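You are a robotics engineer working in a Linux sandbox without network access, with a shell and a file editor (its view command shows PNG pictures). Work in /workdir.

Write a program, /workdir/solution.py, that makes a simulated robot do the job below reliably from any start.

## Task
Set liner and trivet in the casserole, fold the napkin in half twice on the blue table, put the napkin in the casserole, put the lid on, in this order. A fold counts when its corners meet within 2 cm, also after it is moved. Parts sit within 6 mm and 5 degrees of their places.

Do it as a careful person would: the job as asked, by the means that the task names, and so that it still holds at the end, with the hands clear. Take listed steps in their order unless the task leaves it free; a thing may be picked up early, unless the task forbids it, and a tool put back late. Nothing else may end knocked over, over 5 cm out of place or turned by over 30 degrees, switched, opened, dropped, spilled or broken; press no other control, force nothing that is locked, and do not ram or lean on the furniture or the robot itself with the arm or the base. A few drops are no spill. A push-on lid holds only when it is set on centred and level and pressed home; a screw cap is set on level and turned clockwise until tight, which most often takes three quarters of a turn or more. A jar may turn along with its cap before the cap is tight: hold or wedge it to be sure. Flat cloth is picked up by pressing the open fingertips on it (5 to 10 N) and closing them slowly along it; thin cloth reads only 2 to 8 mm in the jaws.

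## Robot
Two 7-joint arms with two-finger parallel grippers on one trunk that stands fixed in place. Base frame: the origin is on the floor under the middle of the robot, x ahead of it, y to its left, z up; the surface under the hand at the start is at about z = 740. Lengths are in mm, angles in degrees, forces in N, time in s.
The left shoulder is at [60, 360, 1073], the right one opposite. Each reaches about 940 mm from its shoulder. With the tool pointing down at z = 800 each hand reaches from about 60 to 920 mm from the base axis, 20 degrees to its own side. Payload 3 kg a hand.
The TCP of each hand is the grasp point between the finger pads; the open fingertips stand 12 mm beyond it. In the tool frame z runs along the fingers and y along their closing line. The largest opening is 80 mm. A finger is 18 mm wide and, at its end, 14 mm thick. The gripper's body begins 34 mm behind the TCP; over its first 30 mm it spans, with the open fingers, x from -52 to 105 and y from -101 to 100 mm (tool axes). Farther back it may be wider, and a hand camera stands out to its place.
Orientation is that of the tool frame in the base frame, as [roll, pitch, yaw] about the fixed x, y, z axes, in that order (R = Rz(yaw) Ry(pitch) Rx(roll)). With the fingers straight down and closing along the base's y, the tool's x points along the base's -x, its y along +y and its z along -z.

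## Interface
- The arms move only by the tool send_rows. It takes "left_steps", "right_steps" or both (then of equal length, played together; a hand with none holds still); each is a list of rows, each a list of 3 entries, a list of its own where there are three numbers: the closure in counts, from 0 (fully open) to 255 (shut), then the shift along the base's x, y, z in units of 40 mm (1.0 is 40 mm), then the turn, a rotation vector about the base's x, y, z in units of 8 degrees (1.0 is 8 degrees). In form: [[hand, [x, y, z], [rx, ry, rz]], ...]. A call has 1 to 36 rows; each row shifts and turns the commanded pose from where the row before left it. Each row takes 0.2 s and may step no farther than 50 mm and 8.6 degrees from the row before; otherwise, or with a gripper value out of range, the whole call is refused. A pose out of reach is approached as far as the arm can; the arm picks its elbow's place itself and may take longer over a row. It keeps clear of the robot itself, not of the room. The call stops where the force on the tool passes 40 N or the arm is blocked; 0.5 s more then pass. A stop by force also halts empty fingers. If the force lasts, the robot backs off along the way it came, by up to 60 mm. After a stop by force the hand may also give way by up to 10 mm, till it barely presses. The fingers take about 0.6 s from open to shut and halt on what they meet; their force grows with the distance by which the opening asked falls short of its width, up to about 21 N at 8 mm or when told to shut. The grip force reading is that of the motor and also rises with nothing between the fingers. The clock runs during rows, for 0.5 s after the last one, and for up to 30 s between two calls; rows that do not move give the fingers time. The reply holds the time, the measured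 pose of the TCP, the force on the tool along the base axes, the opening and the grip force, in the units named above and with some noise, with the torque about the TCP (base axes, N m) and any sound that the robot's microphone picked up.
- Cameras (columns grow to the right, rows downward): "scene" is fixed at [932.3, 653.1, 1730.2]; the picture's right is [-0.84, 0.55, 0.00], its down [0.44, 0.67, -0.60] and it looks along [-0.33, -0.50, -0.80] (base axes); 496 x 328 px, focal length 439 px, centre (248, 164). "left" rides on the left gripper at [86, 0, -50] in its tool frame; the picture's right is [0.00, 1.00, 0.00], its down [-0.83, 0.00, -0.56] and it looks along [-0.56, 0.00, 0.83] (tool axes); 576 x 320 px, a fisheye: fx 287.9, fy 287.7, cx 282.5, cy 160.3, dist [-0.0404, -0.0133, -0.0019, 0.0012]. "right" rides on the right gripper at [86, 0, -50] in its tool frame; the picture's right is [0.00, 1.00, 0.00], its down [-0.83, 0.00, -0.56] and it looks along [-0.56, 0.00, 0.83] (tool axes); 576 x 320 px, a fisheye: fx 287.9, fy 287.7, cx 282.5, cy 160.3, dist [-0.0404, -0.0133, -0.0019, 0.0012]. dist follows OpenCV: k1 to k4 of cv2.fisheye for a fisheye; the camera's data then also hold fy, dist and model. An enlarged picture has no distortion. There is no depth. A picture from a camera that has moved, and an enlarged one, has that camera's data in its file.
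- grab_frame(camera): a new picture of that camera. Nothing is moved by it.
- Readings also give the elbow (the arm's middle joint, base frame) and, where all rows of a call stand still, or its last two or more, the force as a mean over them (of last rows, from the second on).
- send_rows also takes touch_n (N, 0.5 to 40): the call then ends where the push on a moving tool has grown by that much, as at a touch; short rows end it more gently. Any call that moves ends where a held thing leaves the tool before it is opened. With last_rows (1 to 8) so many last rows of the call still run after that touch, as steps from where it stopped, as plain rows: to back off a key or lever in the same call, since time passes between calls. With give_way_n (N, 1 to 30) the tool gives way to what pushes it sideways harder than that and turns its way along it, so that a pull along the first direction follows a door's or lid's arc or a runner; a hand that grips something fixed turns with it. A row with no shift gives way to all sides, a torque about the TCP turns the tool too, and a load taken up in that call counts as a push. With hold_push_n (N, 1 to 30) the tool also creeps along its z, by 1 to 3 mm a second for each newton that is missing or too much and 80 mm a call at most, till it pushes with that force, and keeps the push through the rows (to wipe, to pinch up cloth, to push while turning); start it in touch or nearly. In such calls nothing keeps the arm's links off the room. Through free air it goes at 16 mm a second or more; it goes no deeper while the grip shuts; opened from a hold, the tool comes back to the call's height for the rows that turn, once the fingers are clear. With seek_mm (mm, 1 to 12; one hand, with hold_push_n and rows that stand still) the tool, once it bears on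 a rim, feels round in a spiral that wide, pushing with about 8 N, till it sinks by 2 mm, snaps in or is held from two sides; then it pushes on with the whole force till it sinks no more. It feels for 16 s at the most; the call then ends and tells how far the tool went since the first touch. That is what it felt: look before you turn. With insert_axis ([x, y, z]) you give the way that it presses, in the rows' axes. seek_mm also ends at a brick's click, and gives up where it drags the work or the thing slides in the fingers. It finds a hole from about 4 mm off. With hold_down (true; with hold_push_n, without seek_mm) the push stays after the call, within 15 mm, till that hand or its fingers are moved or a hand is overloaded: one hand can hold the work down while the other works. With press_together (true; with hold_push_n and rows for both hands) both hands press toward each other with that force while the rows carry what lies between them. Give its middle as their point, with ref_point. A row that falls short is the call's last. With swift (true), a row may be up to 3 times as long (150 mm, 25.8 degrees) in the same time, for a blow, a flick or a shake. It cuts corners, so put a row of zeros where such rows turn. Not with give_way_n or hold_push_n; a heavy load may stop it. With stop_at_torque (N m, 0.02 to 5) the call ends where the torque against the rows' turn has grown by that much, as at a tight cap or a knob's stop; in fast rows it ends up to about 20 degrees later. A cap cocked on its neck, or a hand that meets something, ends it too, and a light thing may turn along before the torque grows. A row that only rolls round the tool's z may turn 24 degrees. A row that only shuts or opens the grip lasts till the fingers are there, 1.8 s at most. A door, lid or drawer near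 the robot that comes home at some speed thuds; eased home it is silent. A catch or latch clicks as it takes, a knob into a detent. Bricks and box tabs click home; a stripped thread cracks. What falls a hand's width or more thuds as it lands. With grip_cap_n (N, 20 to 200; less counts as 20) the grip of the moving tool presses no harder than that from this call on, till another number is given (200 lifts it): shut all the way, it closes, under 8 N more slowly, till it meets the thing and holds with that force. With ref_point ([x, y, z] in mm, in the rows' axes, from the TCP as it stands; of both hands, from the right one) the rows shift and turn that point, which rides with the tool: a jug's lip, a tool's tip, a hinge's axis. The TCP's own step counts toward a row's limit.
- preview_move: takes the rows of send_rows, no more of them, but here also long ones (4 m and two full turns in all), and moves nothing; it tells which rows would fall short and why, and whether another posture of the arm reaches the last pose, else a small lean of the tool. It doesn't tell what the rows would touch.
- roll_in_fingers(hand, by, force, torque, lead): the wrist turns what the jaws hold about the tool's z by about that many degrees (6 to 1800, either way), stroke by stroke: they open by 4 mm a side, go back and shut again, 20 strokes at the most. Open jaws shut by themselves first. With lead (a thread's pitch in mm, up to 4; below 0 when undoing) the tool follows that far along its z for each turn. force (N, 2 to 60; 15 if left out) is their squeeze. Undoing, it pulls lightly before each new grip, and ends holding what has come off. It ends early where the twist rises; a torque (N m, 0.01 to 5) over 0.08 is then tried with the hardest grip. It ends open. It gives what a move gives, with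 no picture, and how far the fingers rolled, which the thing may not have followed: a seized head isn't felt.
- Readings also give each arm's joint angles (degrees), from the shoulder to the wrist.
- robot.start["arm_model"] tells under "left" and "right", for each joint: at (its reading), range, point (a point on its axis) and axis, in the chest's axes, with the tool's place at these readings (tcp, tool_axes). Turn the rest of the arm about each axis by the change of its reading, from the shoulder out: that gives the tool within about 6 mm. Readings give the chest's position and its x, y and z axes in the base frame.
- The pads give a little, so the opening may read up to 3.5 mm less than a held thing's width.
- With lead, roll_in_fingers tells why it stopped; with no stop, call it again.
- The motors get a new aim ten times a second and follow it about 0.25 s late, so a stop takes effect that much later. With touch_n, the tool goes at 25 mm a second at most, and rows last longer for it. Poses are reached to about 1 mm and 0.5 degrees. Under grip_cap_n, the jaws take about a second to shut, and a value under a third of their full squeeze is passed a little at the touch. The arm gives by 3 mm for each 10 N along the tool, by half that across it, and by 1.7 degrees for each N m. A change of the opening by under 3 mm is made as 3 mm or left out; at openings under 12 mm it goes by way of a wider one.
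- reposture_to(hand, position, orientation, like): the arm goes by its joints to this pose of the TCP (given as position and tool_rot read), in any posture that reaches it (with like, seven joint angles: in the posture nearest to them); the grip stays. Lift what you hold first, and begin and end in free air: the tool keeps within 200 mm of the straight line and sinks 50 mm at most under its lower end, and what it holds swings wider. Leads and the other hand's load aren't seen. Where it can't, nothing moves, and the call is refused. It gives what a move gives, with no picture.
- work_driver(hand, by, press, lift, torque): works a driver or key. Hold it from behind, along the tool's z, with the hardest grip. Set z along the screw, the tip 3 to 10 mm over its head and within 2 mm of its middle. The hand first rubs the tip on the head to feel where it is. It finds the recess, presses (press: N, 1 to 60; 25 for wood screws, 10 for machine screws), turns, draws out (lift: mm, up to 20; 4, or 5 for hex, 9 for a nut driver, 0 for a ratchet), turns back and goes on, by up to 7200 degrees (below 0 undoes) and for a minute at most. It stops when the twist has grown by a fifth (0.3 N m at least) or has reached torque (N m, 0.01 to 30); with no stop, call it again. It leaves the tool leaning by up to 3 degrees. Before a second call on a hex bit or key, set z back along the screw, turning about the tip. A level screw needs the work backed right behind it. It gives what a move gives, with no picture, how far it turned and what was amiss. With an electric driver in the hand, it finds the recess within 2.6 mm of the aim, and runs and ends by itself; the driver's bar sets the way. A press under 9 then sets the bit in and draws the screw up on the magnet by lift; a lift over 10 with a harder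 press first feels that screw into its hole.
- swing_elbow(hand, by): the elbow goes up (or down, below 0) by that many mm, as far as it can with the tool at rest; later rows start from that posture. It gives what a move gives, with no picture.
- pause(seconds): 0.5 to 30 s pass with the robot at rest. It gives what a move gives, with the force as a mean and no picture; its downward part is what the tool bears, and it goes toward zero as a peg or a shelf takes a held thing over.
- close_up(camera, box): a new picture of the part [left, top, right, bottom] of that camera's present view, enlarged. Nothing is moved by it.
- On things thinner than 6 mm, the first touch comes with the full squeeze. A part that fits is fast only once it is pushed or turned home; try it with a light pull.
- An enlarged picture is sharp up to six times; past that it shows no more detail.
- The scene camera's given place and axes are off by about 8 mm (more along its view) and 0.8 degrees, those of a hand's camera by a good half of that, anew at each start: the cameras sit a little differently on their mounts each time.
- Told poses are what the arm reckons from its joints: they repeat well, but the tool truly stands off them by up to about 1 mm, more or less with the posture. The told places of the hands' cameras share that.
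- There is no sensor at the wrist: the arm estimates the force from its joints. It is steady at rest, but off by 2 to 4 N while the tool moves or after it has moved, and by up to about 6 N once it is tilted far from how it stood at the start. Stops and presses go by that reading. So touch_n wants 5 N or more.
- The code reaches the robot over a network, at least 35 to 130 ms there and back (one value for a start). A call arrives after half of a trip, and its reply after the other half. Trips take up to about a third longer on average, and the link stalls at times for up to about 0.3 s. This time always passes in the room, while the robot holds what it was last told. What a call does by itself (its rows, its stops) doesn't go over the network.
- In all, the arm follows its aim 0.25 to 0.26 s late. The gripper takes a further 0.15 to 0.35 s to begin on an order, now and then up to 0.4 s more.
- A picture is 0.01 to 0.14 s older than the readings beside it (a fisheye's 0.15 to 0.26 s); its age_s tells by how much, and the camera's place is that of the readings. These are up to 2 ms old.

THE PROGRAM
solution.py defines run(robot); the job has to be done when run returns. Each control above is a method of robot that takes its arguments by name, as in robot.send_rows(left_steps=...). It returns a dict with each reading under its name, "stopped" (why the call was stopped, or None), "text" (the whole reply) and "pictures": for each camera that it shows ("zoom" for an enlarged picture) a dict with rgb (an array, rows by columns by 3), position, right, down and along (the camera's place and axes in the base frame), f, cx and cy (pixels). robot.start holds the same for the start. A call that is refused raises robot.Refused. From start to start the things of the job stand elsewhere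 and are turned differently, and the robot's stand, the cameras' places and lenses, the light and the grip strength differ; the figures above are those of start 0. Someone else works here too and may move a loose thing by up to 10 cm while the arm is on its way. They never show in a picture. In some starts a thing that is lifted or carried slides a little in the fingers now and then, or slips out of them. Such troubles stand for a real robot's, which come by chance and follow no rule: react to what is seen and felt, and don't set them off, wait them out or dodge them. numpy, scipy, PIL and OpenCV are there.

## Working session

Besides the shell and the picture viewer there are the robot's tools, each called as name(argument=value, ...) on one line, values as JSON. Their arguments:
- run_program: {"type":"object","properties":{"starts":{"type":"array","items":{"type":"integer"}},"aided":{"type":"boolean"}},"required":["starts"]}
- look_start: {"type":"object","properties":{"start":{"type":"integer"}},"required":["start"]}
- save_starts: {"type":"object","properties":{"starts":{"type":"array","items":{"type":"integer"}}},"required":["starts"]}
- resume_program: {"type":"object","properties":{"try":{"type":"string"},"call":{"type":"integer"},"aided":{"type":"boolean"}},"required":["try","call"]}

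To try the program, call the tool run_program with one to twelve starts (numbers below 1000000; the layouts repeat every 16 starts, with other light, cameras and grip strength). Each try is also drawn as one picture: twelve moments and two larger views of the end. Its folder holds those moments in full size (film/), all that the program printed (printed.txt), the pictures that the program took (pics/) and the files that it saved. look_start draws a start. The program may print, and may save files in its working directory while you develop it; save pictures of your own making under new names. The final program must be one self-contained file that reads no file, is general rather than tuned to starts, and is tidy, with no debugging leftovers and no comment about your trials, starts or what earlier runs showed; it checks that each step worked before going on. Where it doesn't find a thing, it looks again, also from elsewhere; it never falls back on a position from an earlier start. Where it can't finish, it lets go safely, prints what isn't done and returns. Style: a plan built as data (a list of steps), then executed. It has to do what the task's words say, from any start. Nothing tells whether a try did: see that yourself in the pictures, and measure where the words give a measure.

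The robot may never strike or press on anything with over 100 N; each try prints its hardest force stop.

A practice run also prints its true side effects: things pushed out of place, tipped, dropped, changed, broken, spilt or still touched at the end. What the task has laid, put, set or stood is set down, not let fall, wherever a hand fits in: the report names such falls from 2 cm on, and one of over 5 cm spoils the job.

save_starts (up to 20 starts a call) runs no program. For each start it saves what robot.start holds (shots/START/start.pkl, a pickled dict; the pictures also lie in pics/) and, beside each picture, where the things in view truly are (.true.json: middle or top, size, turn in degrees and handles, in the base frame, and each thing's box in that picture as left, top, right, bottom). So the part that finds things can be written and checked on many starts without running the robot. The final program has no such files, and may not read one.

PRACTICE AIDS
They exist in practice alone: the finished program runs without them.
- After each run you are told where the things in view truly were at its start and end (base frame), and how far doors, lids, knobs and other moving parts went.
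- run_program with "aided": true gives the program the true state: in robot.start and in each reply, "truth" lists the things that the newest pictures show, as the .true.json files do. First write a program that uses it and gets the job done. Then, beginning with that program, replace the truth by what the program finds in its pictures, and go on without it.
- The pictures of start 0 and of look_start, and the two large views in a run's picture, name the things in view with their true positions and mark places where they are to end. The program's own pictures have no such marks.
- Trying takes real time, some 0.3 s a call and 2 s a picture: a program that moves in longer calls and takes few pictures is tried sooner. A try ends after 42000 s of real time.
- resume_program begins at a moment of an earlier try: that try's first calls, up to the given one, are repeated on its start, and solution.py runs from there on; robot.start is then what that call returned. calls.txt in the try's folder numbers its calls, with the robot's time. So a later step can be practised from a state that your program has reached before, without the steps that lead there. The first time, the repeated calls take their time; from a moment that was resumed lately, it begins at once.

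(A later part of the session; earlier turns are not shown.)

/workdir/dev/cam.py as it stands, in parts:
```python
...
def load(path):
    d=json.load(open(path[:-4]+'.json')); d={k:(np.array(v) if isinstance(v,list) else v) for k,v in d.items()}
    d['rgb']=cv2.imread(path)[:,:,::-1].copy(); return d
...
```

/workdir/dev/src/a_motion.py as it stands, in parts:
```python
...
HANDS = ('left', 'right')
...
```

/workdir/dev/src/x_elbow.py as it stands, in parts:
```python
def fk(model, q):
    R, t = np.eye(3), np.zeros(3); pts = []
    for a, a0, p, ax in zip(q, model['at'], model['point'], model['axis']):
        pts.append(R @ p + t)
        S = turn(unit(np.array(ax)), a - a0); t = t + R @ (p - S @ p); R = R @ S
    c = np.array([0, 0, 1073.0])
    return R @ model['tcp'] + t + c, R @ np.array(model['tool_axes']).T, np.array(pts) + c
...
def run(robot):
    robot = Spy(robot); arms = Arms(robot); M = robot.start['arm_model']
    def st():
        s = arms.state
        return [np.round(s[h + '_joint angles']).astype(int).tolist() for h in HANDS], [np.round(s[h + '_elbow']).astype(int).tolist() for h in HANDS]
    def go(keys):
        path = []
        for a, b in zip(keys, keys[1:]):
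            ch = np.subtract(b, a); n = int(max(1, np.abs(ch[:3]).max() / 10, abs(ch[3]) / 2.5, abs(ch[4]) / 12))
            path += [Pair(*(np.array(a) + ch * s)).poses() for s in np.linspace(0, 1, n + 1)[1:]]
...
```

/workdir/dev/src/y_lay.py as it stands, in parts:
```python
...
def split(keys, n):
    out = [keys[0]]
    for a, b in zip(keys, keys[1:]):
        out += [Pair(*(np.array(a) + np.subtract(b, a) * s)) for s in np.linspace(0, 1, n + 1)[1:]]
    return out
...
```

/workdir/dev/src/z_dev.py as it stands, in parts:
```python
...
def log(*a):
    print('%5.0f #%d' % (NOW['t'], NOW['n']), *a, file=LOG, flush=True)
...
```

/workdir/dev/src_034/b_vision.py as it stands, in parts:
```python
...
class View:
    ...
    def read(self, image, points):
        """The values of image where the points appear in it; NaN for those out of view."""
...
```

run_program(starts=[112,113,114,115,116,119,120,122,124,125,126,127], aided=true)

```text
start 112: the program ran to its end; ended at 721 s after 380 calls; force stops 0; side effects: none; picture: runs/037_start112/film.png
truly, at the start (base frame, mm): casserole middle [498.0, -149.0, 768.0], turned -96.0 degrees; steel liner middle [669.0, -461.0, 767.0], turned -122.0 degrees; steel trivet middle [554.0, 423.0, 750.0], turned 29.0 degrees; napkin middle [500.0, 133.0, 741.0], its own corners [[367.0, 257.0, 741.0], [380.0, -2.0, 742.0], [632.0, 8.0, 743.0], [626.0, 267.0, 742.0]], 100% lying open; blue table top [700.0, 0.0, 740.0], turned -90.0 degrees; casserole top [498.0, -149.0, 756.0], turned -96.0 degrees; casserole lid middle [856.0, 51.0, 763.0], turned -134.0 degrees
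truly, at the end (base frame, mm): casserole middle [497.0, -148.0, 768.0], turned -96.0 degrees; steel liner middle [496.0, -148.0, 775.0], turned -124.0 degrees; steel trivet middle [498.0, -147.0, 762.0], turned 29.0 degrees; napkin middle [496.0, -146.0, 759.0], its own corners [[551.0, -216.0, 757.0], [542.0, -216.0, 758.0], [541.0, -217.0, 757.0], [551.0, -217.0, 758.0]], 26% lying open; blue table top [700.0, 0.0, 740.0], turned -90.0 degrees; casserole top [497.0, -148.0, 756.0], turned -96.0 degrees; casserole lid middle [856.0, 51.0, 763.0], turned -134.0 degrees
Done.

start 113: the program ran to its end; ended at 907 s after 455 calls; force stops 0; side effects: none; picture: runs/037_start113/film.png
truly, at the start (base frame, mm): casserole middle [540.0, -216.0, 768.0], turned -106.0 degrees; steel liner middle [477.0, -517.0, 767.0], turned -87.0 degrees; steel trivet middle [647.0, 396.0, 750.0], turned 77.0 degrees; napkin middle [520.0, 88.0, 741.0], its own corners [[384.0, 208.0, 741.0], [405.0, -50.0, 743.0], [656.0, -33.0, 743.0], [642.0, 225.0, 742.0]], 100% lying open; blue table top [700.0, -50.0, 740.0], turned -90.0 degrees; casserole top [540.0, -216.0, 756.0], turned -106.0 degrees; casserole lid middle [857.0, 0.0, 763.0], turned 103.0 degrees
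truly, at the end (base frame, mm): casserole middle [539.0, -216.0, 768.0], turned -106.0 degrees; steel liner middle [539.0, -216.0, 775.0], turned -85.0 degrees; steel trivet middle [539.0, -214.0, 762.0], turned 77.0 degrees; napkin middle [535.0, -220.0, 760.0], its own corners [[581.0, -297.0, 757.0], [582.0, -293.0, 757.0], [556.0, -285.0, 757.0], [533.0, -307.0, 760.0]], 28% lying open; blue table top [700.0, -50.0, 740.0], turned -90.0 degrees; casserole top [539.0, -216.0, 756.0], turned -106.0 degrees; casserole lid middle [857.0, 0.0, 763.0], turned 103.0 degrees
relay: the fingers did not get the whole crease
relay: the fingers did not get the whole crease
relay: the fingers did not get the whole crease
put the napkin in the casserole: the fingers did not get the whole crease
put the napkin in the casserole: the fingers did not get the whole crease
Done.

start 114: the program ran to its end; ended at 900 s after 454 calls; force stops 0; side effects: none; picture: runs/037_start114/film.png
truly, at the start (base frame, mm): casserole middle [496.0, -159.0, 768.0], turned -91.0 degrees; steel liner middle [523.0, -466.0, 767.0], turned -34.0 degrees; steel trivet middle [578.0, 430.0, 750.0], turned -170.0 degrees; napkin middle [520.0, 138.0, 741.0], its own corners [[384.0, 258.0, 741.0], [405.0, 0.0, 743.0], [656.0, 17.0, 743.0], [642.0, 275.0, 742.0]], 100% lying open; blue table top [700.0, 0.0, 740.0], turned -90.0 degrees; casserole top [496.0, -159.0, 756.0], turned -91.0 degrees; casserole lid middle [844.0, 65.0, 763.0], turned 87.0 degrees
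truly, at the end (base frame, mm): casserole middle [494.0, -159.0, 768.0], turned -91.0 degrees; steel liner middle [493.0, -159.0, 775.0], turned -38.0 degrees; steel trivet middle [494.0, -158.0, 762.0], turned -173.0 degrees; napkin middle [486.0, -160.0, 760.0], its own corners [[529.0, -241.0, 759.0], [553.0, -210.0, 761.0], [516.0, -237.0, 757.0], [527.0, -240.0, 764.0]], 28% lying open; blue table top [700.0, 0.0, 740.0], turned -90.0 degrees; casserole top [494.0, -159.0, 756.0], turned -91.0 degrees; casserole lid middle [844.0, 65.0, 763.0], turned 87.0 degrees
fold the napkin in half again: the pinch did not gather all layers evenly
fold the napkin in half again: the pinch did not gather all layers evenly
relay: the fingers did not get the whole crease
relay: the fingers did not get the whole crease
Done.

start 115: the program ran to its end; ended at 707 s after 364 calls; force stops 0; side effects: none; picture: runs/037_start115/film.png
truly, at the start (base frame, mm): casserole middle [482.0, -195.0, 768.0], turned -89.0 degrees; steel liner middle [469.0, -516.0, 767.0], turned 132.0 degrees; steel trivet middle [603.0, 375.0, 750.0], turned 15.0 degrees; napkin middle [520.0, 88.0, 741.0], its own corners [[384.0, 208.0, 741.0], [405.0, -50.0, 743.0], [656.0, -33.0, 743.0], [642.0, 225.0, 742.0]], 100% lying open; blue table top [700.0, -50.0, 740.0], turned -90.0 degrees; casserole top [482.0, -195.0, 756.0], turned -89.0 degrees; casserole lid middle [850.0, -39.0, 763.0], turned 21.0 degrees
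truly, at the end (base frame, mm): casserole middle [482.0, -195.0, 768.0], turned -89.0 degrees; steel liner middle [481.0, -194.0, 775.0], turned 129.0 degrees; steel trivet middle [481.0, -193.0, 762.0], turned 13.0 degrees; napkin middle [479.0, -197.0, 759.0], its own corners [[523.0, -275.0, 761.0], [519.0, -274.0, 758.0], [507.0, -274.0, 757.0], [521.0, -275.0, 763.0]], 27% lying open; blue table top [700.0, -50.0, 740.0], turned -90.0 degrees; casserole top [482.0, -195.0, 756.0], turned -89.0 degrees; casserole lid middle [850.0, -39.0, 763.0], turned 21.0 degrees
Done.

start 116: the program ran to its end; ended at 728 s after 379 calls; force stops 0; side effects: none; picture: runs/037_start116/film.png
truly, at the start (base frame, mm): casserole middle [492.0, -195.0, 768.0], turned -94.0 degrees; steel liner middle [550.0, -504.0, 767.0], turned 64.0 degrees; steel trivet middle [501.0, 405.0, 750.0], turned -61.0 degrees; napkin middle [520.0, 88.0, 741.0], its own corners [[384.0, 208.0, 741.0], [405.0, -50.0, 743.0], [656.0, -33.0, 743.0], [642.0, 225.0, 742.0]], 100% lying open; blue table top [700.0, -50.0, 740.0], turned -90.0 degrees; casserole top [492.0, -195.0, 756.0], turned -94.0 degrees; casserole lid middle [867.0, 42.0, 763.0], turned 65.0 degrees
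truly, at the end (base frame, mm): casserole middle [492.0, -195.0, 768.0], turned -94.0 degrees; steel liner middle [491.0, -194.0, 775.0], turned 68.0 degrees; steel trivet middle [491.0, -192.0, 762.0], turned -60.0 degrees; napkin middle [489.0, -196.0, 759.0], its own corners [[535.0, -272.0, 760.0], [533.0, -272.0, 758.0], [524.0, -267.0, 757.0], [532.0, -272.0, 764.0]], 27% lying open; blue table top [700.0, -50.0, 740.0], turned -90.0 degrees; casserole top [492.0, -195.0, 756.0], turned -94.0 degrees; casserole lid middle [867.0, 42.0, 763.0], turned 65.0 degrees
Done.

start 119: the program ran to its end; ended at 769 s after 392 calls; force stops 0; side effects: none; picture: runs/037_start119/film.png
truly, at the start (base frame, mm): casserole middle [624.0, -67.0, 768.0], turned -89.0 degrees; steel liner middle [652.0, -337.0, 767.0], turned -5.0 degrees; steel trivet middle [688.0, 542.0, 750.0], turned 50.0 degrees; napkin middle [620.0, 238.0, 741.0], its own corners [[484.0, 358.0, 741.0], [505.0, 100.0, 743.0], [756.0, 117.0, 743.0], [742.0, 375.0, 742.0]], 100% lying open; blue table top [800.0, 100.0, 740.0], turned -90.0 degrees; casserole top [624.0, -67.0, 756.0], turned -89.0 degrees; casserole lid middle [902.0, 143.0, 763.0], turned 88.0 degrees
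truly, at the end (base frame, mm): casserole middle [622.0, -66.0, 768.0], turned -90.0 degrees; steel liner middle [621.0, -65.0, 775.0], turned -7.0 degrees; steel trivet middle [621.0, -65.0, 762.0], turned 53.0 degrees; napkin middle [616.0, -69.0, 760.0], its own corners [[673.0, -138.0, 757.0], [668.0, -134.0, 757.0], [662.0, -136.0, 757.0], [673.0, -138.0, 757.0]], 26% lying open; blue table top [800.0, 100.0, 740.0], turned -90.0 degrees; casserole top [622.0, -66.0, 756.0], turned -90.0 degrees; casserole lid middle [902.0, 143.0, 763.0], turned 88.0 degrees
relay: a hand cannot get to its pose
Done.

start 120: the program ran to its end; ended at 705 s after 365 calls; force stops 0; side effects: none; picture: runs/037_start120/film.png
truly, at the start (base frame, mm): casserole middle [494.0, -245.0, 768.0], turned -91.0 degrees; steel liner middle [493.0, -565.0, 767.0], turned -121.0 degrees; steel trivet middle [643.0, 386.0, 750.0], turned 94.0 degrees; napkin middle [482.0, 34.0, 741.0], its own corners [[349.0, 157.0, 741.0], [363.0, -101.0, 742.0], [615.0, -90.0, 743.0], [607.0, 168.0, 742.0]], 100% lying open; blue table top [700.0, -100.0, 740.0], turned -90.0 degrees; casserole top [494.0, -245.0, 756.0], turned -91.0 degrees; casserole lid middle [822.0, 41.0, 763.0], turned 1.0 degrees
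truly, at the end (base frame, mm): casserole middle [493.0, -245.0, 768.0], turned -91.0 degrees; steel liner middle [492.0, -245.0, 775.0], turned -122.0 degrees; steel trivet middle [492.0, -244.0, 762.0], turned 95.0 degrees; napkin middle [492.0, -246.0, 759.0], its own corners [[536.0, -324.0, 760.0], [534.0, -323.0, 758.0], [523.0, -319.0, 757.0], [534.0, -324.0, 761.0]], 27% lying open; blue table top [700.0, -100.0, 740.0], turned -90.0 degrees; casserole top [493.0, -245.0, 756.0], turned -91.0 degrees; casserole lid middle [822.0, 41.0, 763.0], turned 1.0 degrees
Done.

start 122: the program ran to its end; ended at 730 s after 363 calls; force stops 0; side effects: none; picture: runs/037_start122/film.png
truly, at the start (base frame, mm): casserole middle [542.0, -234.0, 768.0], turned -91.0 degrees; steel liner middle [536.0, -524.0, 767.0], turned 17.0 degrees; steel trivet middle [589.0, 376.0, 750.0], turned 124.0 degrees; napkin middle [559.0, 81.0, 741.0], its own corners [[430.0, 209.0, 741.0], [436.0, -50.0, 742.0], [688.0, -47.0, 743.0], [688.0, 211.0, 742.0]], 100% lying open; blue table top [750.0, -50.0, 740.0], turned -90.0 degrees; casserole top [542.0, -234.0, 756.0], turned -91.0 degrees; casserole lid middle [897.0, -172.0, 763.0], turned 137.0 degrees
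truly, at the end (base frame, mm): casserole middle [542.0, -234.0, 768.0], turned -91.0 degrees; steel liner middle [542.0, -234.0, 775.0], turned 22.0 degrees; steel trivet middle [541.0, -234.0, 762.0], turned 127.0 degrees; napkin middle [539.0, -238.0, 759.0], its own corners [[581.0, -316.0, 757.0], [575.0, -315.0, 757.0], [569.0, -318.0, 757.0], [583.0, -316.0, 760.0]], 27% lying open; blue table top [750.0, -50.0, 740.0], turned -90.0 degrees; casserole top [542.0, -234.0, 756.0], turned -91.0 degrees; casserole lid middle [897.0, -172.0, 763.0], turned 137.0 degrees
Done.

start 124: the program ran to its end; ended at 835 s after 426 calls; force stops 0; side effects: none; picture: runs/037_start124/film.png
truly, at the start (base frame, mm): casserole middle [582.0, -53.0, 768.0], turned -93.0 degrees; steel liner middle [595.0, -346.0, 767.0], turned -103.0 degrees; steel trivet middle [665.0, 528.0, 750.0], turned 135.0 degrees; napkin middle [494.0, 243.0, 741.0], its own corners [[365.0, 370.0, 741.0], [371.0, 111.0, 742.0], [623.0, 115.0, 743.0], [623.0, 373.0, 742.0]], 100% lying open; blue table top [700.0, 100.0, 740.0], turned -90.0 degrees; casserole top [582.0, -53.0, 756.0], turned -93.0 degrees; casserole lid middle [894.0, 166.0, 763.0], turned 124.0 degrees
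truly, at the end (base frame, mm): casserole middle [582.0, -53.0, 768.0], turned -93.0 degrees; steel liner middle [580.0, -53.0, 775.0], turned -102.0 degrees; steel trivet middle [581.0, -51.0, 762.0], turned 136.0 degrees; napkin middle [577.0, -58.0, 759.0], its own corners [[634.0, -126.0, 757.0], [633.0, -122.0, 757.0], [629.0, -124.0, 757.0], [636.0, -125.0, 758.0]], 26% lying open; blue table top [700.0, 100.0, 740.0], turned -90.0 degrees; casserole top [582.0, -53.0, 756.0], turned -93.0 degrees; casserole lid middle [894.0, 166.0, 763.0], turned 124.0 degrees
relay: the fingers did not get the whole crease
put the napkin in the casserole: the fingers did not get the whole crease
Done.

start 125: the program ran to its end; ended at 775 s after 404 calls; force stops 0; side effects: none; picture: runs/037_start125/film.png
truly, at the start (base frame, mm): casserole middle [542.0, -111.0, 768.0], turned -93.0 degrees; steel liner middle [550.0, -446.0, 767.0], turned -87.0 degrees; steel trivet middle [540.0, 488.0, 750.0], turned -117.0 degrees; napkin middle [483.0, 177.0, 741.0], its own corners [[342.0, 292.0, 741.0], [372.0, 35.0, 741.0], [622.0, 61.0, 743.0], [599.0, 318.0, 742.0]], 100% lying open; blue table top [700.0, 50.0, 740.0], turned -90.0 degrees; casserole top [542.0, -111.0, 756.0], turned -93.0 degrees; casserole lid middle [855.0, 178.0, 763.0], turned 23.0 degrees
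truly, at the end (base frame, mm): casserole middle [541.0, -111.0, 768.0], turned -94.0 degrees; steel liner middle [539.0, -110.0, 775.0], turned -82.0 degrees; steel trivet middle [540.0, -109.0, 762.0], turned -115.0 degrees; napkin middle [536.0, -114.0, 759.0], its own corners [[591.0, -185.0, 760.0], [589.0, -185.0, 758.0], [575.0, -183.0, 757.0], [589.0, -185.0, 761.0]], 27% lying open; blue table top [700.0, 50.0, 740.0], turned -90.0 degrees; casserole top [541.0, -111.0, 756.0], turned -94.0 degrees; casserole lid middle [855.0, 178.0, 763.0], turned 23.0 degrees
relay: the fingers did not get the whole crease
Done.

start 126: the program ran to its end; ended at 1137 s after 779 calls; force stops 0; side effects: none; picture: runs/037_start126/film.png
truly, at the start (base frame, mm): casserole middle [563.0, -42.0, 768.0], turned -86.0 degrees; steel liner middle [593.0, -367.0, 767.0], turned 60.0 degrees; steel trivet middle [511.0, 587.0, 750.0], turned 79.0 degrees; napkin middle [545.0, 233.0, 741.0], its own corners [[408.0, 352.0, 741.0], [431.0, 94.0, 742.0], [682.0, 113.0, 743.0], [666.0, 371.0, 742.0]], 100% lying open; blue table top [750.0, 100.0, 740.0], turned -90.0 degrees; casserole top [563.0, -42.0, 756.0], turned -86.0 degrees; casserole lid middle [882.0, 107.0, 763.0], turned -92.0 degrees
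truly, at the end (base frame, mm): casserole middle [563.0, -41.0, 768.0], turned -86.0 degrees; steel liner middle [584.0, -220.0, 803.0], turned 75.0 degrees; steel trivet middle [511.0, 587.0, 750.0], turned 79.0 degrees; napkin middle [545.0, 233.0, 741.0], its own corners [[408.0, 352.0, 741.0], [431.0, 94.0, 742.0], [682.0, 113.0, 743.0], [666.0, 371.0, 742.0]], 100% lying open; blue table top [750.0, 100.0, 740.0], turned -90.0 degrees; casserole top [563.0, -41.0, 756.0], turned -86.0 degrees; casserole lid middle [882.0, 107.0, 763.0], turned -92.0 degrees
set the liner in the casserole: stopped in row 12 (right hand): the held thing left the tool; the commanded pose is now the measured one
set the liner in the casserole: the liner is not to be found
set the liner in the casserole: the liner is not to be found
set the liner in the casserole: the liner is not to be found
set the liner in the casserole: the liner is not to be found
set the liner in the casserole: the liner is not to be found
Not done: set the liner in the casserole; set the trivet in the liner; fold the napkin in half; fold the napkin in half again; relay; relay; relay; relay; relay; relay; put the napkin in the casserole

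start 127: the program ran to its end; ended at 718 s after 374 calls; force stops 0; side effects: none; picture: runs/037_start127/film.png
truly, at the start (base frame, mm): casserole middle [499.0, -134.0, 768.0], turned 11.0 degrees; steel liner middle [487.0, -423.0, 767.0], turned 179.0 degrees; steel trivet middle [630.0, 499.0, 750.0], turned 116.0 degrees; napkin middle [520.0, 188.0, 741.0], its own corners [[384.0, 308.0, 741.0], [405.0, 50.0, 743.0], [656.0, 67.0, 743.0], [642.0, 325.0, 742.0]], 100% lying open; blue table top [700.0, 50.0, 740.0], turned -90.0 degrees; casserole top [499.0, -134.0, 756.0], turned 11.0 degrees; casserole lid middle [850.0, 70.0, 763.0], turned 177.0 degrees
truly, at the end (base frame, mm): casserole middle [499.0, -134.0, 768.0], turned 11.0 degrees; steel liner middle [499.0, -134.0, 775.0], turned 178.0 degrees; steel trivet middle [499.0, -135.0, 762.0], turned 112.0 degrees; napkin middle [498.0, -137.0, 759.0], its own corners [[547.0, -210.0, 760.0], [547.0, -208.0, 758.0], [539.0, -209.0, 757.0], [545.0, -211.0, 762.0]], 26% lying open; blue table top [700.0, 50.0, 740.0], turned -90.0 degrees; casserole top [499.0, -134.0, 756.0], turned 11.0 degrees; casserole lid middle [850.0, 70.0, 763.0], turned 177.0 degrees
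set the trivet in the liner: stopped in row 9 (left hand): the held thing left the tool; the commanded pose is now the measured one
Done.
```

```bash
cd /workdir/dev; cat > rl.py <<'E'
import glob,sys,re
r=sys.argv[1]
for f in sorted(glob.glob(f'/workdir/runs/{r}_start*/log.txt'),key=lambda f:int(re.findall(r'start(\d+)',f)[0])):
    out=[re.findall(r'start(\d+)',f)[0]+':']; on=False; want=False
    for l in open(f):
        l=re.sub(r'\s+',' ',l).replace('. ',' ').replace('.]',']').replace('[ ','[').replace(' ]',']')
        if 'in half again' in l: on=True
        if not on: continue
        if '== put the nap' in l: out.append('\n    STOW')
        if ' variant' in l: out.append('V'+l.split('variant ')[1].strip())
        if 'drawn' in l: out.append(l.split(' w ')[1].strip().replace(' drawn ','d').replace(' ',','))
        if ' hang top' in l: out.append('v'+re.findall(r' v (\[.*?\])',l)[0].replace(' ','')+'h%d'%(min(eval(re.findall(r' h (\[.*?\])',l)[0]))-int(re.findall(r'z (\d+)',l)[0])))
        if '!!' in l: out.append('!!')
        if ' release' in l: want=True
        if ' scoop' in l: out.append('\n    sc'+l.split('scoop ')[1].strip().replace(' ',','))
        if want and ' cloth' in l and 'own' in l:
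            want=False
            o=eval(re.findall(r'own (\S+)',l)[0]); S=int(re.findall(r'S (\d+)',l)[0])
            out.append('S%d'%S+str([[p[0]-o[0][0],p[1]-o[0][1]] for p in o[1:]]).replace(' ',''))
    print(*out)
E
python3 rl.py 037; for s in 112 116 120; do grep " hang " ../runs/037_start$s/log.txt | grep -v top | sed 's/.*hang //; s/, /,/g' ; echo; done
```

```text
112: [2.2,2.9]d[21,20,21,19] S11[[2,4],[-5,9],[-2,0]] 
    sc[2.5,3.6] V0 v[-5,0,-1,-13]h-120 S9[[5,3],[1,7],[0,-1]] 
    sc[2.2,3.6] V1 v[-3,-2,5,-9]h-121 S13[[5,8],[0,12],[0,-1]] 
    sc[2.5,4] V2 v[-4,-3,-2,-13]h-112 S7[[-1,7],[-2,7],[0,0]] 
    sc[2.2,4] V0 v[-4,-4,2,-12]h-120 S11[[3,6],[0,10],[0,-1]] 
    sc[2.5,3.2] V1 v[-1,1,1,-7]h-112 S9[[1,8],[-1,10],[1,1]] 
    sc[2.2,4] V2 v[-8,-7,-6,-15]h-114 
    STOW S7[[0,4],[-2,6],[-2,1]] 
    sc[2.2,4] S10[[-2,9],[-3,10],[-1,0]]
113: [2.3,2.6]d[21,18,21,18] S10[[4,4],[-3,10],[-2,1]] 
    sc[2.6,4] V1 v[5,7,7,-3]h-118 S7[[5,0],[1,2],[-1,0]] 
    sc[2.3,3] V2 v[1,2,6,-4]h-122 S25[[7,-1],[5,23],[-9,13]] 
    sc[2,3] V0 v[3,6,16,-7]h-125 S26[[6,-1],[2,25],[-10,17]] 
    sc[2,3] V1 v[0,2,11,-14]h-124 S34[[5,-1],[1,26],[-16,26]] !! S32[[5,0],[2,26],[-14,25]] !! S29[[5,1],[2,27],[-14,23]] 
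    sc[2.3,3] V1 v[-1,1,11,-18]h-126 S32[[5,2],[2,31],[-15,27]] !! S32[[5,2],[2,31],[-15,27]] 
    sc[2.3,2.6] V0 v[4,6,15,-15]h-126 
    STOW S40[[5,2],[2,31],[-21,33]] !! S40[[5,2],[3,30],[-20,33]] !! S41[[5,2],[2,30],[-21,34]] 
    sc[2.3,3.3] S51[[4,0],[4,27],[-25,42]]
114: [4.7,2.2]d[19,17,18,21] !! [4.7,2.2]d[14,19,25,29] !! [4,2.5]d[28,20,27,30] S36[[31,-16],[6,5],[-1,-1]] 
    sc[2.5,2.5] V2 v[-9,-17,-6,-11]h-128 S37[[29,-17],[1,7],[0,-1]] 
    sc[2.8,2.5] V0 v[-2,-10,-1,-9]h-126 S40[[30,-18],[0,9],[0,1]] !! S42[[33,-24],[2,2],[0,1]] !! S41[[31,-18],[0,7],[-1,1]] 
    sc[2.5,2.5] V0 v[-6,-4,-2,-8]h-137 S46[[32,-13],[-4,17],[-1,1]] 
    sc[4,3.1] V1 v[-2,-3,5,-7]h-129 S46[[33,-15],[-1,16],[-1,0]] 
    sc[4.3,2.5] V2 v[-11,-12,-4,-8]h-130 S46[[32,-17],[-3,13],[0,0]] 
    sc[2.8,2.8] V0 v[-7,-12,-3,-16]h-131 
    STOW S48[[34,-17],[-2,15],[0,1]] 
    sc[2.8,3.1] S46[[36,-16],[1,13],[1,2]]
115: [2.7,3]d[19,21,20,20] S11[[4,3],[-2,11],[-4,1]] 
    sc[2.7,3.4] V0 v[-10,-7,7,-10]h-117 S14[[4,3],[-2,12],[-2,-1]] 
    sc[2.7,3.8] V1 v[-13,-10,-3,-16]h-117 S17[[2,4],[-4,16],[0,1]] 
    sc[2.3,3.8] V2 v[-17,-13,-3,-19]h-119 S17[[-2,5],[-8,15],[-1,2]] 
    sc[2.3,3.4] V0 v[-10,-8,-4,-11]h-117 S16[[0,6],[-6,14],[-1,2]] 
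    sc[2.3,4.6] V1 v[-2,0,5,-3]h-120 S16[[-1,5],[-4,14],[0,0]] 
    sc[2.3,4.6] V2 v[-10,-9,-1,-11]h-120 
    STOW S15[[-1,3],[-2,15],[-1,0]] 
    sc[2.3,4.6] S17[[0,4],[-4,16],[-1,2]]
116: [2,3.1]d[20,23,21,24] S12[[4,4],[-4,10],[-2,1]] 
    sc[2,3.5] V1 v[-6,-3,0,-8]h-118 S15[[5,3],[-1,13],[-1,-1]] 
    sc[2.3,4.3] V2 v[-11,-9,-4,-13]h-119 S14[[-1,3],[-4,12],[-2,0]] 
    sc[2.3,4.3] V0 v[-8,-5,0,-7]h-119 S11[[-1,3],[1,11],[-1,1]] 
    sc[2.3,4.3] V1 v[-6,-1,3,-7]h-121 S12[[-1,3],[1,11],[-1,0]] 
    sc[2.3,3.1] V2 v[-12,-5,2,-13]h-119 S12[[-2,6],[1,11],[1,1]] 
    sc[2.3,3.1] V0 v[-3,-1,3,-4]h-118 
    STOW S13[[-2,3],[-1,12],[-1,2]] 
    sc[2.3,4.3] S12[[-1,2],[2,12],[-1,3]]
119: [2.3,2.6]d[19,21,21,20] S11[[7,5],[-1,11],[-2,0]] 
    sc[2.3,3.6] V1 v[-2,0,5,-8]h-113 S11[[8,3],[0,11],[0,0]] 
    sc[2.3,3.9] V2 v[-3,-2,-1,-10]h-118 S12[[11,5],[7,8],[1,-1]] 
    sc[4.4,4.4] V0 v[2,2,3,-2]h-113 S9[[9,3],[3,8],[0,0]] 
    sc[2.3,4.7] V1 v[-4,-3,-3,-8]h-119 S9[[2,5],[-1,9],[-2,1]] 
    sc[2.3,4.7] V2 v[-7,-7,-6,-16]h-118 S7[[5,3],[2,7],[-1,2]] !! 
    sc[2.3,2.9] V1 v[2,2,2,-7]h-121 
    STOW S15[[5,8],[2,14],[0,-1]] 
    sc[4.2,4.7] S11[[3,6],[0,12],[0,0]]
120: [2.2,2.7]d[20,21,23,22] S12[[6,2],[-1,11],[-2,0]] 
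    sc[2.2,2.7] V1 v[-6,-3,1,-7]h-120 S13[[3,2],[-3,11],[-1,-1]] 
    sc[2.2,3.2] V2 v[-14,-7,-3,-17]h-117 S11[[0,4],[-1,11],[-1,0]] 
    sc[2.2,4.2] V0 v[-10,-8,-4,-11]h-119 S12[[2,3],[-1,12],[-2,2]] 
    sc[2.2,4.1] V1 v[-7,-4,0,-8]h-120 S15[[0,3],[-2,15],[0,0]] 
    sc[2.2,3.1] V2 v[-12,-8,-4,-16]h-119 S13[[-1,1],[-1,12],[-1,0]] 
    sc[2.4,4.1] V0 v[-2,0,3,-4]h-120 
    STOW S14[[1,3],[2,13],[0,0]] 
    sc[2.4,4.2] S14[[0,3],[1,14],[0,2]]
122: [2.5,2.5]d[19,21,21,20] S11[[5,4],[-3,11],[-2,1]] 
    sc[2.2,3.4] V2 v[1,3,4,-3]h-119 S11[[7,2],[1,9],[-1,-1]] 
    sc[2.2,2.8] V0 v[9,10,10,-1]h-119 S11[[4,6],[0,10],[0,-1]] 
    sc[2.5,4] V1 v[6,6,8,-3]h-113 S11[[2,8],[-1,10],[1,-1]] 
    sc[2.2,4] V2 v[-5,-3,-2,-12]h-115 S11[[1,7],[-4,9],[-1,-1]] 
    sc[2.2,4] V0 v[2,3,5,-5]h-118 S14[[0,9],[-5,13],[0,-1]] 
    sc[2.5,4] V1 v[0,1,2,-7]h-116 
    STOW S16[[-3,7],[-8,13],[0,0]] 
    sc[2.2,4.3] S14[[-1,6],[-6,11],[0,-2]]
124: [2.2,2.6]d[19,21,21,19] S11[[5,5],[-2,11],[-2,1]] 
    sc[2.2,3.6] V2 v[1,2,2,-12]h-119 S6[[3,3],[-1,5],[-1,0]] !! S7[[4,2],[0,5],[-1,-1]] 
    sc[2.2,3.5] V1 v[7,8,9,0]h-120 S10[[3,1],[-1,7],[2,-3]] 
    sc[2.2,3.7] V2 v[-2,-1,1,-19]h-112 S7[[1,2],[-3,5],[0,-1]] 
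    sc[2.2,3.7] V0 v[0,2,3,-5]h-120 S7[[3,1],[1,5],[3,-2]] 
    sc[2.2,3.6] V1 v[7,8,9,1]h-123 S8[[3,2],[-1,7],[2,-1]] 
    sc[2.2,4.1] V2 v[-3,-1,0,-10]h-116 
    STOW S5[[3,1],[0,4],[0,0]] !! S9[[1,2],[-1,5],[3,-3]] 
    sc[2.2,4.3] S7[[4,1],[2,5],[1,-2]]
125: [2.2,2.6]d[21,19,21,20] S15[[3,3],[-6,13],[-5,2]] !! S13[[7,2],[0,12],[-2,4]] 
    sc[2,3.2] V1 v[-2,0,5,-4]h-124 S20[[2,2],[-8,18],[-2,1]] 
    sc[3.4,3.2] V2 v[-15,-11,-7,-18]h-119 S21[[-1,2],[-10,18],[-2,4]] 
    sc[2,4.2] V0 v[-6,-3,0,-10]h-121 S14[[0,2],[-5,13],[-1,2]] 
    sc[2.2,4.6] V1 v[-6,-5,-1,-9]h-120 S13[[-1,3],[-2,13],[-1,2]] 
    sc[2.2,4.2] V2 v[-10,-8,-3,-13]h-121 S12[[-3,3],[-3,12],[-1,2]] 
    sc[2,3.2] V0 v[-4,1,6,-6]h-120 
    STOW S15[[-1,3],[-2,15],[0,2]] 
    sc[2,4.2] S16[[-1,2],[-1,17],[-1,2]]
126:
127: [2.3,2.6]d[20,20,21,19] S15[[4,8],[-4,14],[-2,-1]] 
    sc[2.6,3.9] V0 v[-6,-3,1,-8]h-115 S16[[2,8],[-4,13],[1,-2]] 
    sc[2.3,4.4] V1 v[-13,-10,-3,-13]h-115 S17[[-3,8],[-8,15],[-1,0]] 
    sc[2.1,4.4] V2 v[-15,-12,-6,-15]h-115 S13[[-2,4],[-7,11],[-1,0]] 
    sc[2.3,3.4] V0 v[-14,-9,-2,-15]h-117 S13[[-1,4],[-5,11],[-1,1]] 
    sc[2.3,4.7] V1 v[-7,-4,0,-8]h-117 S13[[1,3],[-5,12],[0,0]] 
    sc[2.1,3.1] V2 v[-9,-6,-2,-9]h-118 
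    STOW S9[[0,3],[-1,8],[-1,1]] 
    sc[2.3,4.9] S9[[2,0],[0,8],[-1,2]]
 z 128 v [-2,7,9,-12] h [9,10,14,13] u [-63,-60,-68,-67]
 z 129 v [-19,-2,1,-24] h [13,12,15,18] u [-63,-61,-67,-70]
 z 106 v [-26,-19,-17,-43] h [1,1,1,1] u [-62,-60,-68,-67]
 z 81 v [-54,-48,-46,-81] h [1,0,1,1] u [-63,-61,-69,-65]
 z 56 v [-85,-80,-75,-86] h [2,1,1,6] u [-63,-60,-67,-66]
 z 32 v [-111,-107,-102,-113] h [2,1,1,6] u [-64,-61,-67,-66]
 z 14 v [-119,-116,-110,-120] h [2,1,1,6] u [-63,-60,-67,-65]

 z 128 v [-10,-3,1,-17] h [13,13,15,18] u [-68,-66,-70,-72]
 z 130 v [-15,-5,2,-18] h [15,15,17,22] u [-67,-66,-70,-73]
 z 106 v [-29,-24,-12,-28] h [1,1,1,1] u [-65,-64,-72,-70]
 z 81 v [-60,-54,-43,-59] h [4,1,1,5] u [-65,-63,-71,-69]
 z 56 v [-91,-85,-74,-89] h [4,2,1,5] u [-65,-63,-71,-68]
 z 32 v [-111,-105,-97,-109] h [4,2,1,5] u [-68,-65,-72,-70]
 z 14 v [-120,-115,-109,-117] h [4,2,1,5] u [-65,-62,-70,-68]

 z 128 v [-5,-1,3,-14] h [12,12,16,16] u [-68,-64,-70,-71]
 z 129 v [-17,-3,-1,-21] h [14,15,17,21] u [-67,-64,-69,-72]
 z 106 v [-28,-21,-5,-29] h [1,1,1,1] u [-64,-59,-68,-68]
 z 81 v [-60,-54,-38,-62] h [1,1,1,3] u [-64,-59,-69,-68]
 z 56 v [-89,-83,-68,-92] h [2,1,1,4] u [-65,-60,-69,-67]
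 z 32 v [-113,-107,-98,-113] h [4,2,1,5] u [-66,-60,-68,-69]
 z 14 v [-120,-117,-108,-118] h [4,2,1,5] u [-67,-61,-69,-69]
```

```bash
cd /workdir/runs; grep -E "STOP|SHORT" 037_start*/log.txt | sed 's/037_start//; s/.log.txt: *[0-9]* #[0-9]* *//; s/, /,/g; s/(1 is at the shoulder)//' | cut -c1-230 | uniq -w 70 | head -20; grep -h "lowered" 037_start*/log.txt | sed 's/.*lowered//' | tr -s ' ' | head -24; grep -v posture 037_start126/log.txt | head -30 | cut -c1-170
```

```text
112STOP stopped in row 7 (left hand): the arm was blocked (arm near the other arm) [463,225,805] [482,121,804] [17,16,9,154,44,-2,-99] [7,47,42,111,-60,30,-14]
112STOP stopped in row 6 (left hand): the arm was blocked (forearm on the other arm) [476,224,770] [496,126,770] [10,24,15,150,44,-8,-101] [10,52,38,106,-61,29,-14]
119STOP stopped in row 13 (left hand): the arm was blocked (arm near the other arm) [521,276,767] [536,179,766] [-1,26,15,146,29,-4,-100] [15,61,39,90,-58,37,-18]
119STOP stopped in row 2 (left hand): the arm was blocked (arm near the other arm) [521,276,767] [536,180,766] [-1,26,15,146,29,-4,-100] [15,61,39,90,-58,37,-18]
119STOP stopped in row 1 (left hand): the arm was blocked (arm near the other arm) [521,276,767] [536,180,766] [-1,26,15,146,29,-4,-100] [15,61,39,90,-58,37,-18]
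119STOP stopped in row 9 (left hand): the arm was blocked (arm near the other arm) [524,273,796] [538,176,795] [6,21,9,147,32,0,-100] [9,61,47,91,-62,41,-18]
119STOP stopped in row 5 (left hand): the arm was blocked (arm near the other arm) [524,273,785] [539,176,785] [4,23,11,146,33,-1,-101] [10,62,46,90,-63,41,-18]
119STOP stopped in row 2 (left hand): the arm was blocked (arm near the other arm) [524,272,785] [539,176,785] [4,23,11,146,33,-1,-101] [10,62,46,90,-63,41,-18]
119STOP stopped in row 1 (left hand): the arm was blocked (arm near the other arm) [524,272,785] [539,176,785] [4,23,11,146,33,-1,-101] [10,62,46,90,-63,41,-18]
120SHORT right  row 1 (row 1: joint 5,6 at its end ; short by 3.0 mm and 1.0 degrees) [320,480,1080] [399,-316,899] [-24,-51,0,160,0,70,-25] [8,8,-9,137,-164,-33,95]
124STOP stopped in row 6 (left hand): the arm was blocked (arm near the other arm) [466,308,810] [488,196,810] [-12,13,24,158,34,-3,-103] [16,54,41,97,-55,37,-17]
124STOP stopped in row 9 (left hand): the arm was blocked (forearm on the other arm) [486,304,769] [503,206,769] [-11,24,21,153,28,-9,-101] [20,59,37,90,-56,36,-17]
124STOP stopped in row 2 (left hand): the arm was blocked (forearm on the other arm) [486,304,769] [503,206,770] [-11,24,21,153,28,-9,-101] [20,59,37,90,-56,35,-17]
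124STOP stopped in row 7 (left hand): the arm was blocked (forearm on the other arm) [481,302,770] [498,205,769] [-11,24,22,154,28,-9,-101] [20,59,37,91,-55,35,-17]
124STOP stopped in row 7 (left hand): the arm was blocked (arm near the other arm) [470,309,808] [485,200,807] [-15,14,26,158,28,-3,-101] [18,53,39,96,-54,36,-14]
124STOP stopped in row 3 (left hand): the arm was blocked (arm near the other arm) [470,307,806] [485,201,806] [-15,15,26,158,28,-4,-101] [18,53,39,96,-54,36,-14]
124STOP stopped in row 6 (left hand): the arm was blocked (arm near the other arm) [468,309,814] [484,192,814] [-16,13,27,158,31,-2,-104] [17,51,39,99,-54,35,-13]
124STOP stopped in row 3 (left hand): the arm was blocked (arm near the other arm) [468,309,812] [484,194,812] [-16,13,26,158,31,-2,-104] [18,51,39,98,-54,35,-13]
124STOP stopped in row 11 (left hand): the arm was blocked (arm near the other arm) [470,300,780] [485,203,781] [-14,21,25,156,26,-9,-100] [20,56,38,94,-57,35,-12]
124STOP stopped in row 1 (left hand): the arm was blocked (arm near the other arm) [470,300,781] [485,203,781] [-14,21,25,156,26,-9,-100] [20,56,38,94,-57,35,-12]
 liner [-1.4, -1.9, -2.1] above seat 15.8
 trivet [0.3, 0.3, -0.1] above seat 26.1
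 liner [-0.2, 2.2, -1.1] above seat 16.1
 trivet [0.5, -0.7, -1.1] above seat 23.3
 liner [1.7, -0.3, -1.3] above seat 15.9
 trivet [-0.6, 1.7, 1.3] above seat 24.0
 liner [-0.6, -0.1, 0.9] above seat 17.5
 trivet [0.7, -0.7, 0.8] above seat 25.0
 liner [-0.4, -0.2, -0.7] above seat 16.0
 trivet [0.2, 0.6, 1.7] above seat 24.6
 liner [-0.9, 1.3, -1.2] above seat 16.3
 trivet [-1.2, -1.3, 3.2] above seat 25.9
 liner [0.8, -2.3, -0.8] above seat 15.1
 trivet [-0.8, -0.2, -0.9] above seat 24.0
 liner [-0.3, 0.0, -1.5] above seat 17.0
 trivet [-1.1, 0.0, 1.1] above seat 20.9
 liner [-1.1, -2.8, 0.4] above seat 15.8
 trivet [0.8, -1.7, 2.2] above seat 24.3
 liner [0.2, 0.5, -1.3] above seat 17.4
 trivet [-0.4, 0.6, 1.4] above seat 23.3
 liner [-2.2, 3.8, -0.6] above seat 18.7
 trivet [1.5, 0.5, 1.2] above seat 14.5
    0 #0 == find the things
   21 #14 survey casserole [ 5. -8.] liner [3. 3.] trivet [ 1. -1.] lid [4. 3.] napkin [ 5.8 -6.5]
   21 #14 == calibrate the left camera
   29 #18  edge 382.78167330677286
   29 #18  cloth [541. 229.] line 94.4 259x255 box [-127.  132. -136.  123.] own [[132,123],[-127,120],[-127,-132],[131,-136]] S 364 top 7.0
   46 #33 mount [6.3 1.  3.1] [-5.5  0.8 -3.6] scatter 0.29
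   46 #33 == calibrate the right camera
   49 #36  cloth [547. 233.] line 94.1 257x254 box [-130.  129. -129.  130.] own [[129,130],[-130,125],[-129,-126],[129,-129]] S 364 top 7.0
   70 #52 mount [-2.9 -0.  -1.2] [-3.  -0.6 -2.4] scatter 0.34
   70 #52 == set the liner in the casserole
   74 #55  rim casserole  [0.  0.4] su 1.02
   77 #58  rim liner  [-0.9 -0.1] su 0.97
   84 #63  rim liner close [0.8 0.7] su 0.48
   90 #65  picked liner right 3.2 [ 484.2 -366.7  783.3] yaw 90
   96 #68    STOP stopped in row 12 (right hand): the held thing left the tool [320, 480, 1080] [464, -152, 868] [-24, -50, 0, 160, 0, 70, -24] [21, 6, 6, 146, -2, 27, -6
  100 #70 !! trouble
  106 #74  rim casserole  [0.2 0.1] su 0.83
  110 #77  rim liner  None su 0.00
  158 #110 survey liner [-72. 824.]
  161 #113  rim liner  None su 0.11
  209 #146 survey liner [-72. 824.]
  213 #149  rim liner  None su 0.14
  263 #182 survey liner [-72. 824.]
  267 #185  rim liner  None su 0.12
  267 #185 !! trouble
  270 #188  rim casserole  [0.3 0.1] su 0.83
  323 #222 survey liner [-72. 824.]
  326 #225  rim liner  None su 0.12
  374 #258 survey liner [-72. 824.]
  378 #261  rim liner  None su 0.11
```

```bash
cd /workdir/runs; ls 037_start124/film | head -20; grep -n "STOP" 037_start124/log.txt | head -3 | cut -c1-40; cat 037_start124/calls.txt | wc -l; cd /tmp; cat > /tmp/geo.py <<'E'
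import pickle,numpy as np,os
src=open('/workdir/dev/src/a_motion.py').read(); exec(src)
e=open('/workdir/dev/src/x_elbow.py').read(); exec(e[:e.index('def run')])
np.set_printoptions(precision=0,suppress=True,linewidth=200)
s=pickle.load(open('/workdir/shots/0/start.pkl','rb')); M=s['arm_model']
def show(tag,ql,qr):
    out=[]
    for h,q in zip(HANDS,(ql,qr)):
        p,r,pts=fk(M[h],q); out.append((p,pts))
    L,R=out
    print(tag,'L elbow',L[1][3],'wrist',L[1][4],'j7',L[1][6],'| R elbow',R[1][3],'wrist',R[1][4],'j7',R[1][6])
show('B112',[17,16,9,154,44,-2,-99],[7,47,42,111,-60,30,-14])
show('B112f',[10,24,15,150,44,-8,-101],[10,52,38,106,-61,29,-14])
show('B119',[-1,26,15,146,29,-4,-100],[15,61,39,90,-58,37,-18])
show('B124',[-12,13,24,158,34,-3,-103],[16,54,41,97,-55,37,-17])
show('Bexp',[-11,11,14,162,-2,-5,-64],[51,45,1,96,2,27,-62])
show('Bexp127',[15,11,0,162,30,-6,-68],[19,58,40,87,-43,39,-54])
show('OKexp',[163,-12,-163,161,-19,-4,-50],[33,49,21,93,-24,30,-49])
show('OK165',[24,13,4,150,-47,17,56],[-2,58,52,100,-45,44,-99])
show('OK30',[-44,43,58,134,-49,30,-99],[32,33,20,116,-42,36,54])
E
python3 /tmp/geo.py
```

```text
00_0s.png
01_37s.png
02_60s.png
03_97s.png
04_141s.png
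05_203s.png
06_256s.png
07_359s.png
08_499s.png
09_653s.png
10_732s.png
11_835s.png
104:  359 #215    STOP stopped in row 6 
115:  416 #238    STOP stopped in row 9 
116:  417 #239    STOP stopped in row 2 
426
B112 L elbow [ 214.  299. 1354.] wrist [342. 221. 991.] j7 [443. 238. 898.] | R elbow [ 324. -272. 1244.] wrist [444.   4. 991.] j7 [461. 110. 903.]
B112f L elbow [ 255.  304. 1329.] wrist [355. 217. 960.] j7 [457. 240. 868.] | R elbow [ 336. -260. 1216.] wrist [461.   7. 957.] j7 [479. 112. 868.]
B119 L elbow [ 270.  342. 1322.] wrist [398. 271. 958.] j7 [501. 285. 866.] | R elbow [ 343. -230. 1170.] wrist [490.  59. 949.] j7 [518. 161. 859.]
B124 L elbow [ 208.  357. 1364.] wrist [ 347.  295. 1002.] j7 [448. 320. 910.] | R elbow [ 326. -227. 1208.] wrist [449.  75. 990.] j7 [470. 179. 901.]
Bexp L elbow [ 200.  367. 1368.] wrist [330. 344. 998.] j7 [438. 331. 912.] | R elbow [ 236. -140. 1238.] wrist [423. 102. 992.] j7 [490. 187. 905.]
Bexp127 L elbow [ 196.  323. 1367.] wrist [321. 290. 996.] j7 [427. 313. 910.] | R elbow [ 328. -212. 1187.] wrist [476.  97. 995.] j7 [506. 202. 910.]
OKexp L elbow [ 204.  379. 1366.] wrist [336. 357. 996.] j7 [438. 322. 910.] | R elbow [ 286. -178. 1222.] wrist [449.  94. 990.] j7 [495. 193. 904.]
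OK165 L elbow [ 196.  293. 1362.] wrist [ 362.  199. 1019.] j7 [407. 130. 908.] | R elbow [ 357. -305. 1197.] wrist [ 508.   -1. 1000.] j7 [532.  99. 908.]
OK30 L elbow [ 287.  482. 1274.] wrist [ 474.  270. 1002.] j7 [526. 179. 911.] | R elbow [ 246. -210. 1296.] wrist [ 388.   32. 1022.] j7 [421. 110. 912.]
```

View /workdir/runs/037_start124/film.png

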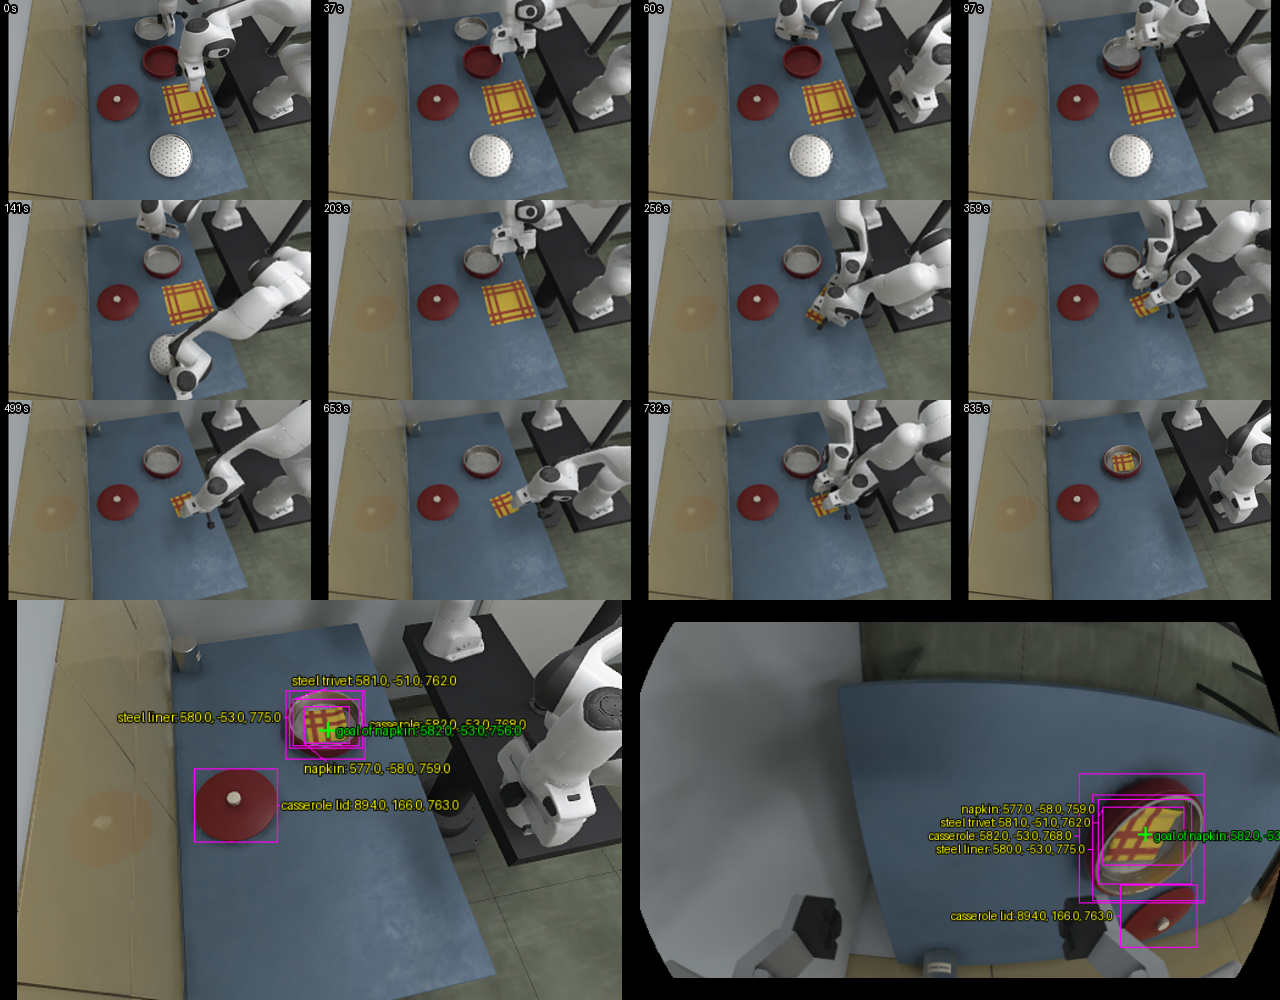

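```bash
cd /workdir/runs; awk '/== fold the napkin in half again/{p=1} /== put the lid/{p=0} p' 035_start103/log.txt | grep -v posture | cut -c1-150; ls 035_start103/pics | tail -28 | grep png; cat ../dev/mont.py; awk '/== fold the napkin in half again/{p=1} /== put the nap/{p=0} p' 035_start110/log.txt | grep -v posture | cut -c1-150;
```

```text
  266 #164 == fold the napkin in half again
  268 #167  cloth [584. 224.] line 134.9 125x258 box [ -64.   63. -129.  128.] own [[-60,-128],[-55,131],[-64,128],[-63,-129]] S 260 top 14.0
  286 #175  extent [129 131  19] w [42. 42.]
  301 #181  extent [108 110  14] w [2.  2.7] drawn [20 20 22 18]
  314 #183  release [2.  2.7]
  333 #192  cloth [577. 233.] line 101.3 123x126 box [-61.  64. -63.  65.] own [[-60,-64],[-58,-58],[-64,-52],[-61,-63]] S 13 top 18.0
  333 #192 == put the napkin in the casserole
  340 #196  rim liner  [ 0.2 -0.7] su 1.01
  348 #200  cloth [577. 233.] line 101.9 124x128 box [-62.  64. -62.  66.] own [[-60,-63],[-59,-57],[-65,-52],[-62,-62]] S 13 top 18.0
  370 #209  scoop [3.4 3.6]
  382 #213  rim liner close [-0.3 -0.6] su 0.84
  389 #214  release [3.4 3.6]
  406 #223  cloth [619. -55.] line 94.9 119x120 box [-62.  66. -63.  66.] own [[-62,-63],[-67,-32],[-71,-26],[-61,-62]] S 38 top 42.0
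199_left.png
208_right.png
215_right.png
228_left.png
232_right.png
236_left.png
251_right.png
262_right.png
265_right.png
270_left.png
275_left.png
284_right.png
287_right.png
299_right.png
import sys,cv2,numpy as np
def mont(files,out,cols=3,scale=1.0,flip=False):
    ims=[cv2.imread(f) for f in files]
    if flip: ims=[cv2.rotate(i,cv2.ROTATE_180) for i in ims]
    ims=[cv2.resize(i,None,fx=scale,fy=scale,interpolation=cv2.INTER_CUBIC if scale>1 else cv2.INTER_AREA) for i in ims]
    H=max(i.shape[0] for i in ims);W=max(i.shape[1] for i in ims)
    rows=(len(ims)+cols-1)//cols
    M=np.zeros((rows*H,cols*W,3),np.uint8)
    for k,(i,f) in enumerate(zip(ims,files)):
        y,x=k//cols*H,k%cols*W
        M[y:y+i.shape[0],x:x+i.shape[1]]=i
        cv2.putText(M,f.split('/')[-1][:-4],(x+3,y+14),0,0.45,(0,255,255),1)
    cv2.imwrite(out,M)
if __name__=='__main__':
    a=sys.argv[1:]
    mont(a[3:],a[0],int(a[1]),abs(float(a[2])),float(a[2])<0)
  269 #162 == fold the napkin in half again
  271 #165  cloth [533. 258.] line 135.3 125x257 box [ -64.   61. -130.  129.] own [[-60,-128],[-56,131],[-64,129],[-64,-130]] S 260 top 14.0
  289 #173  extent [133 130  20] w [42. 42.]
  304 #179  extent [110 110   8] w [2.6 2.9] drawn [19 21 20 21]
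  317 #181  release [2.6 2.7]
  337 #190  cloth [525. 273.] line 100.9 128x128 box [-65.  63. -65.  63.] own [[-63,-65],[-61,-61],[-67,-29],[-65,-65]] S 37 top 21.0
```

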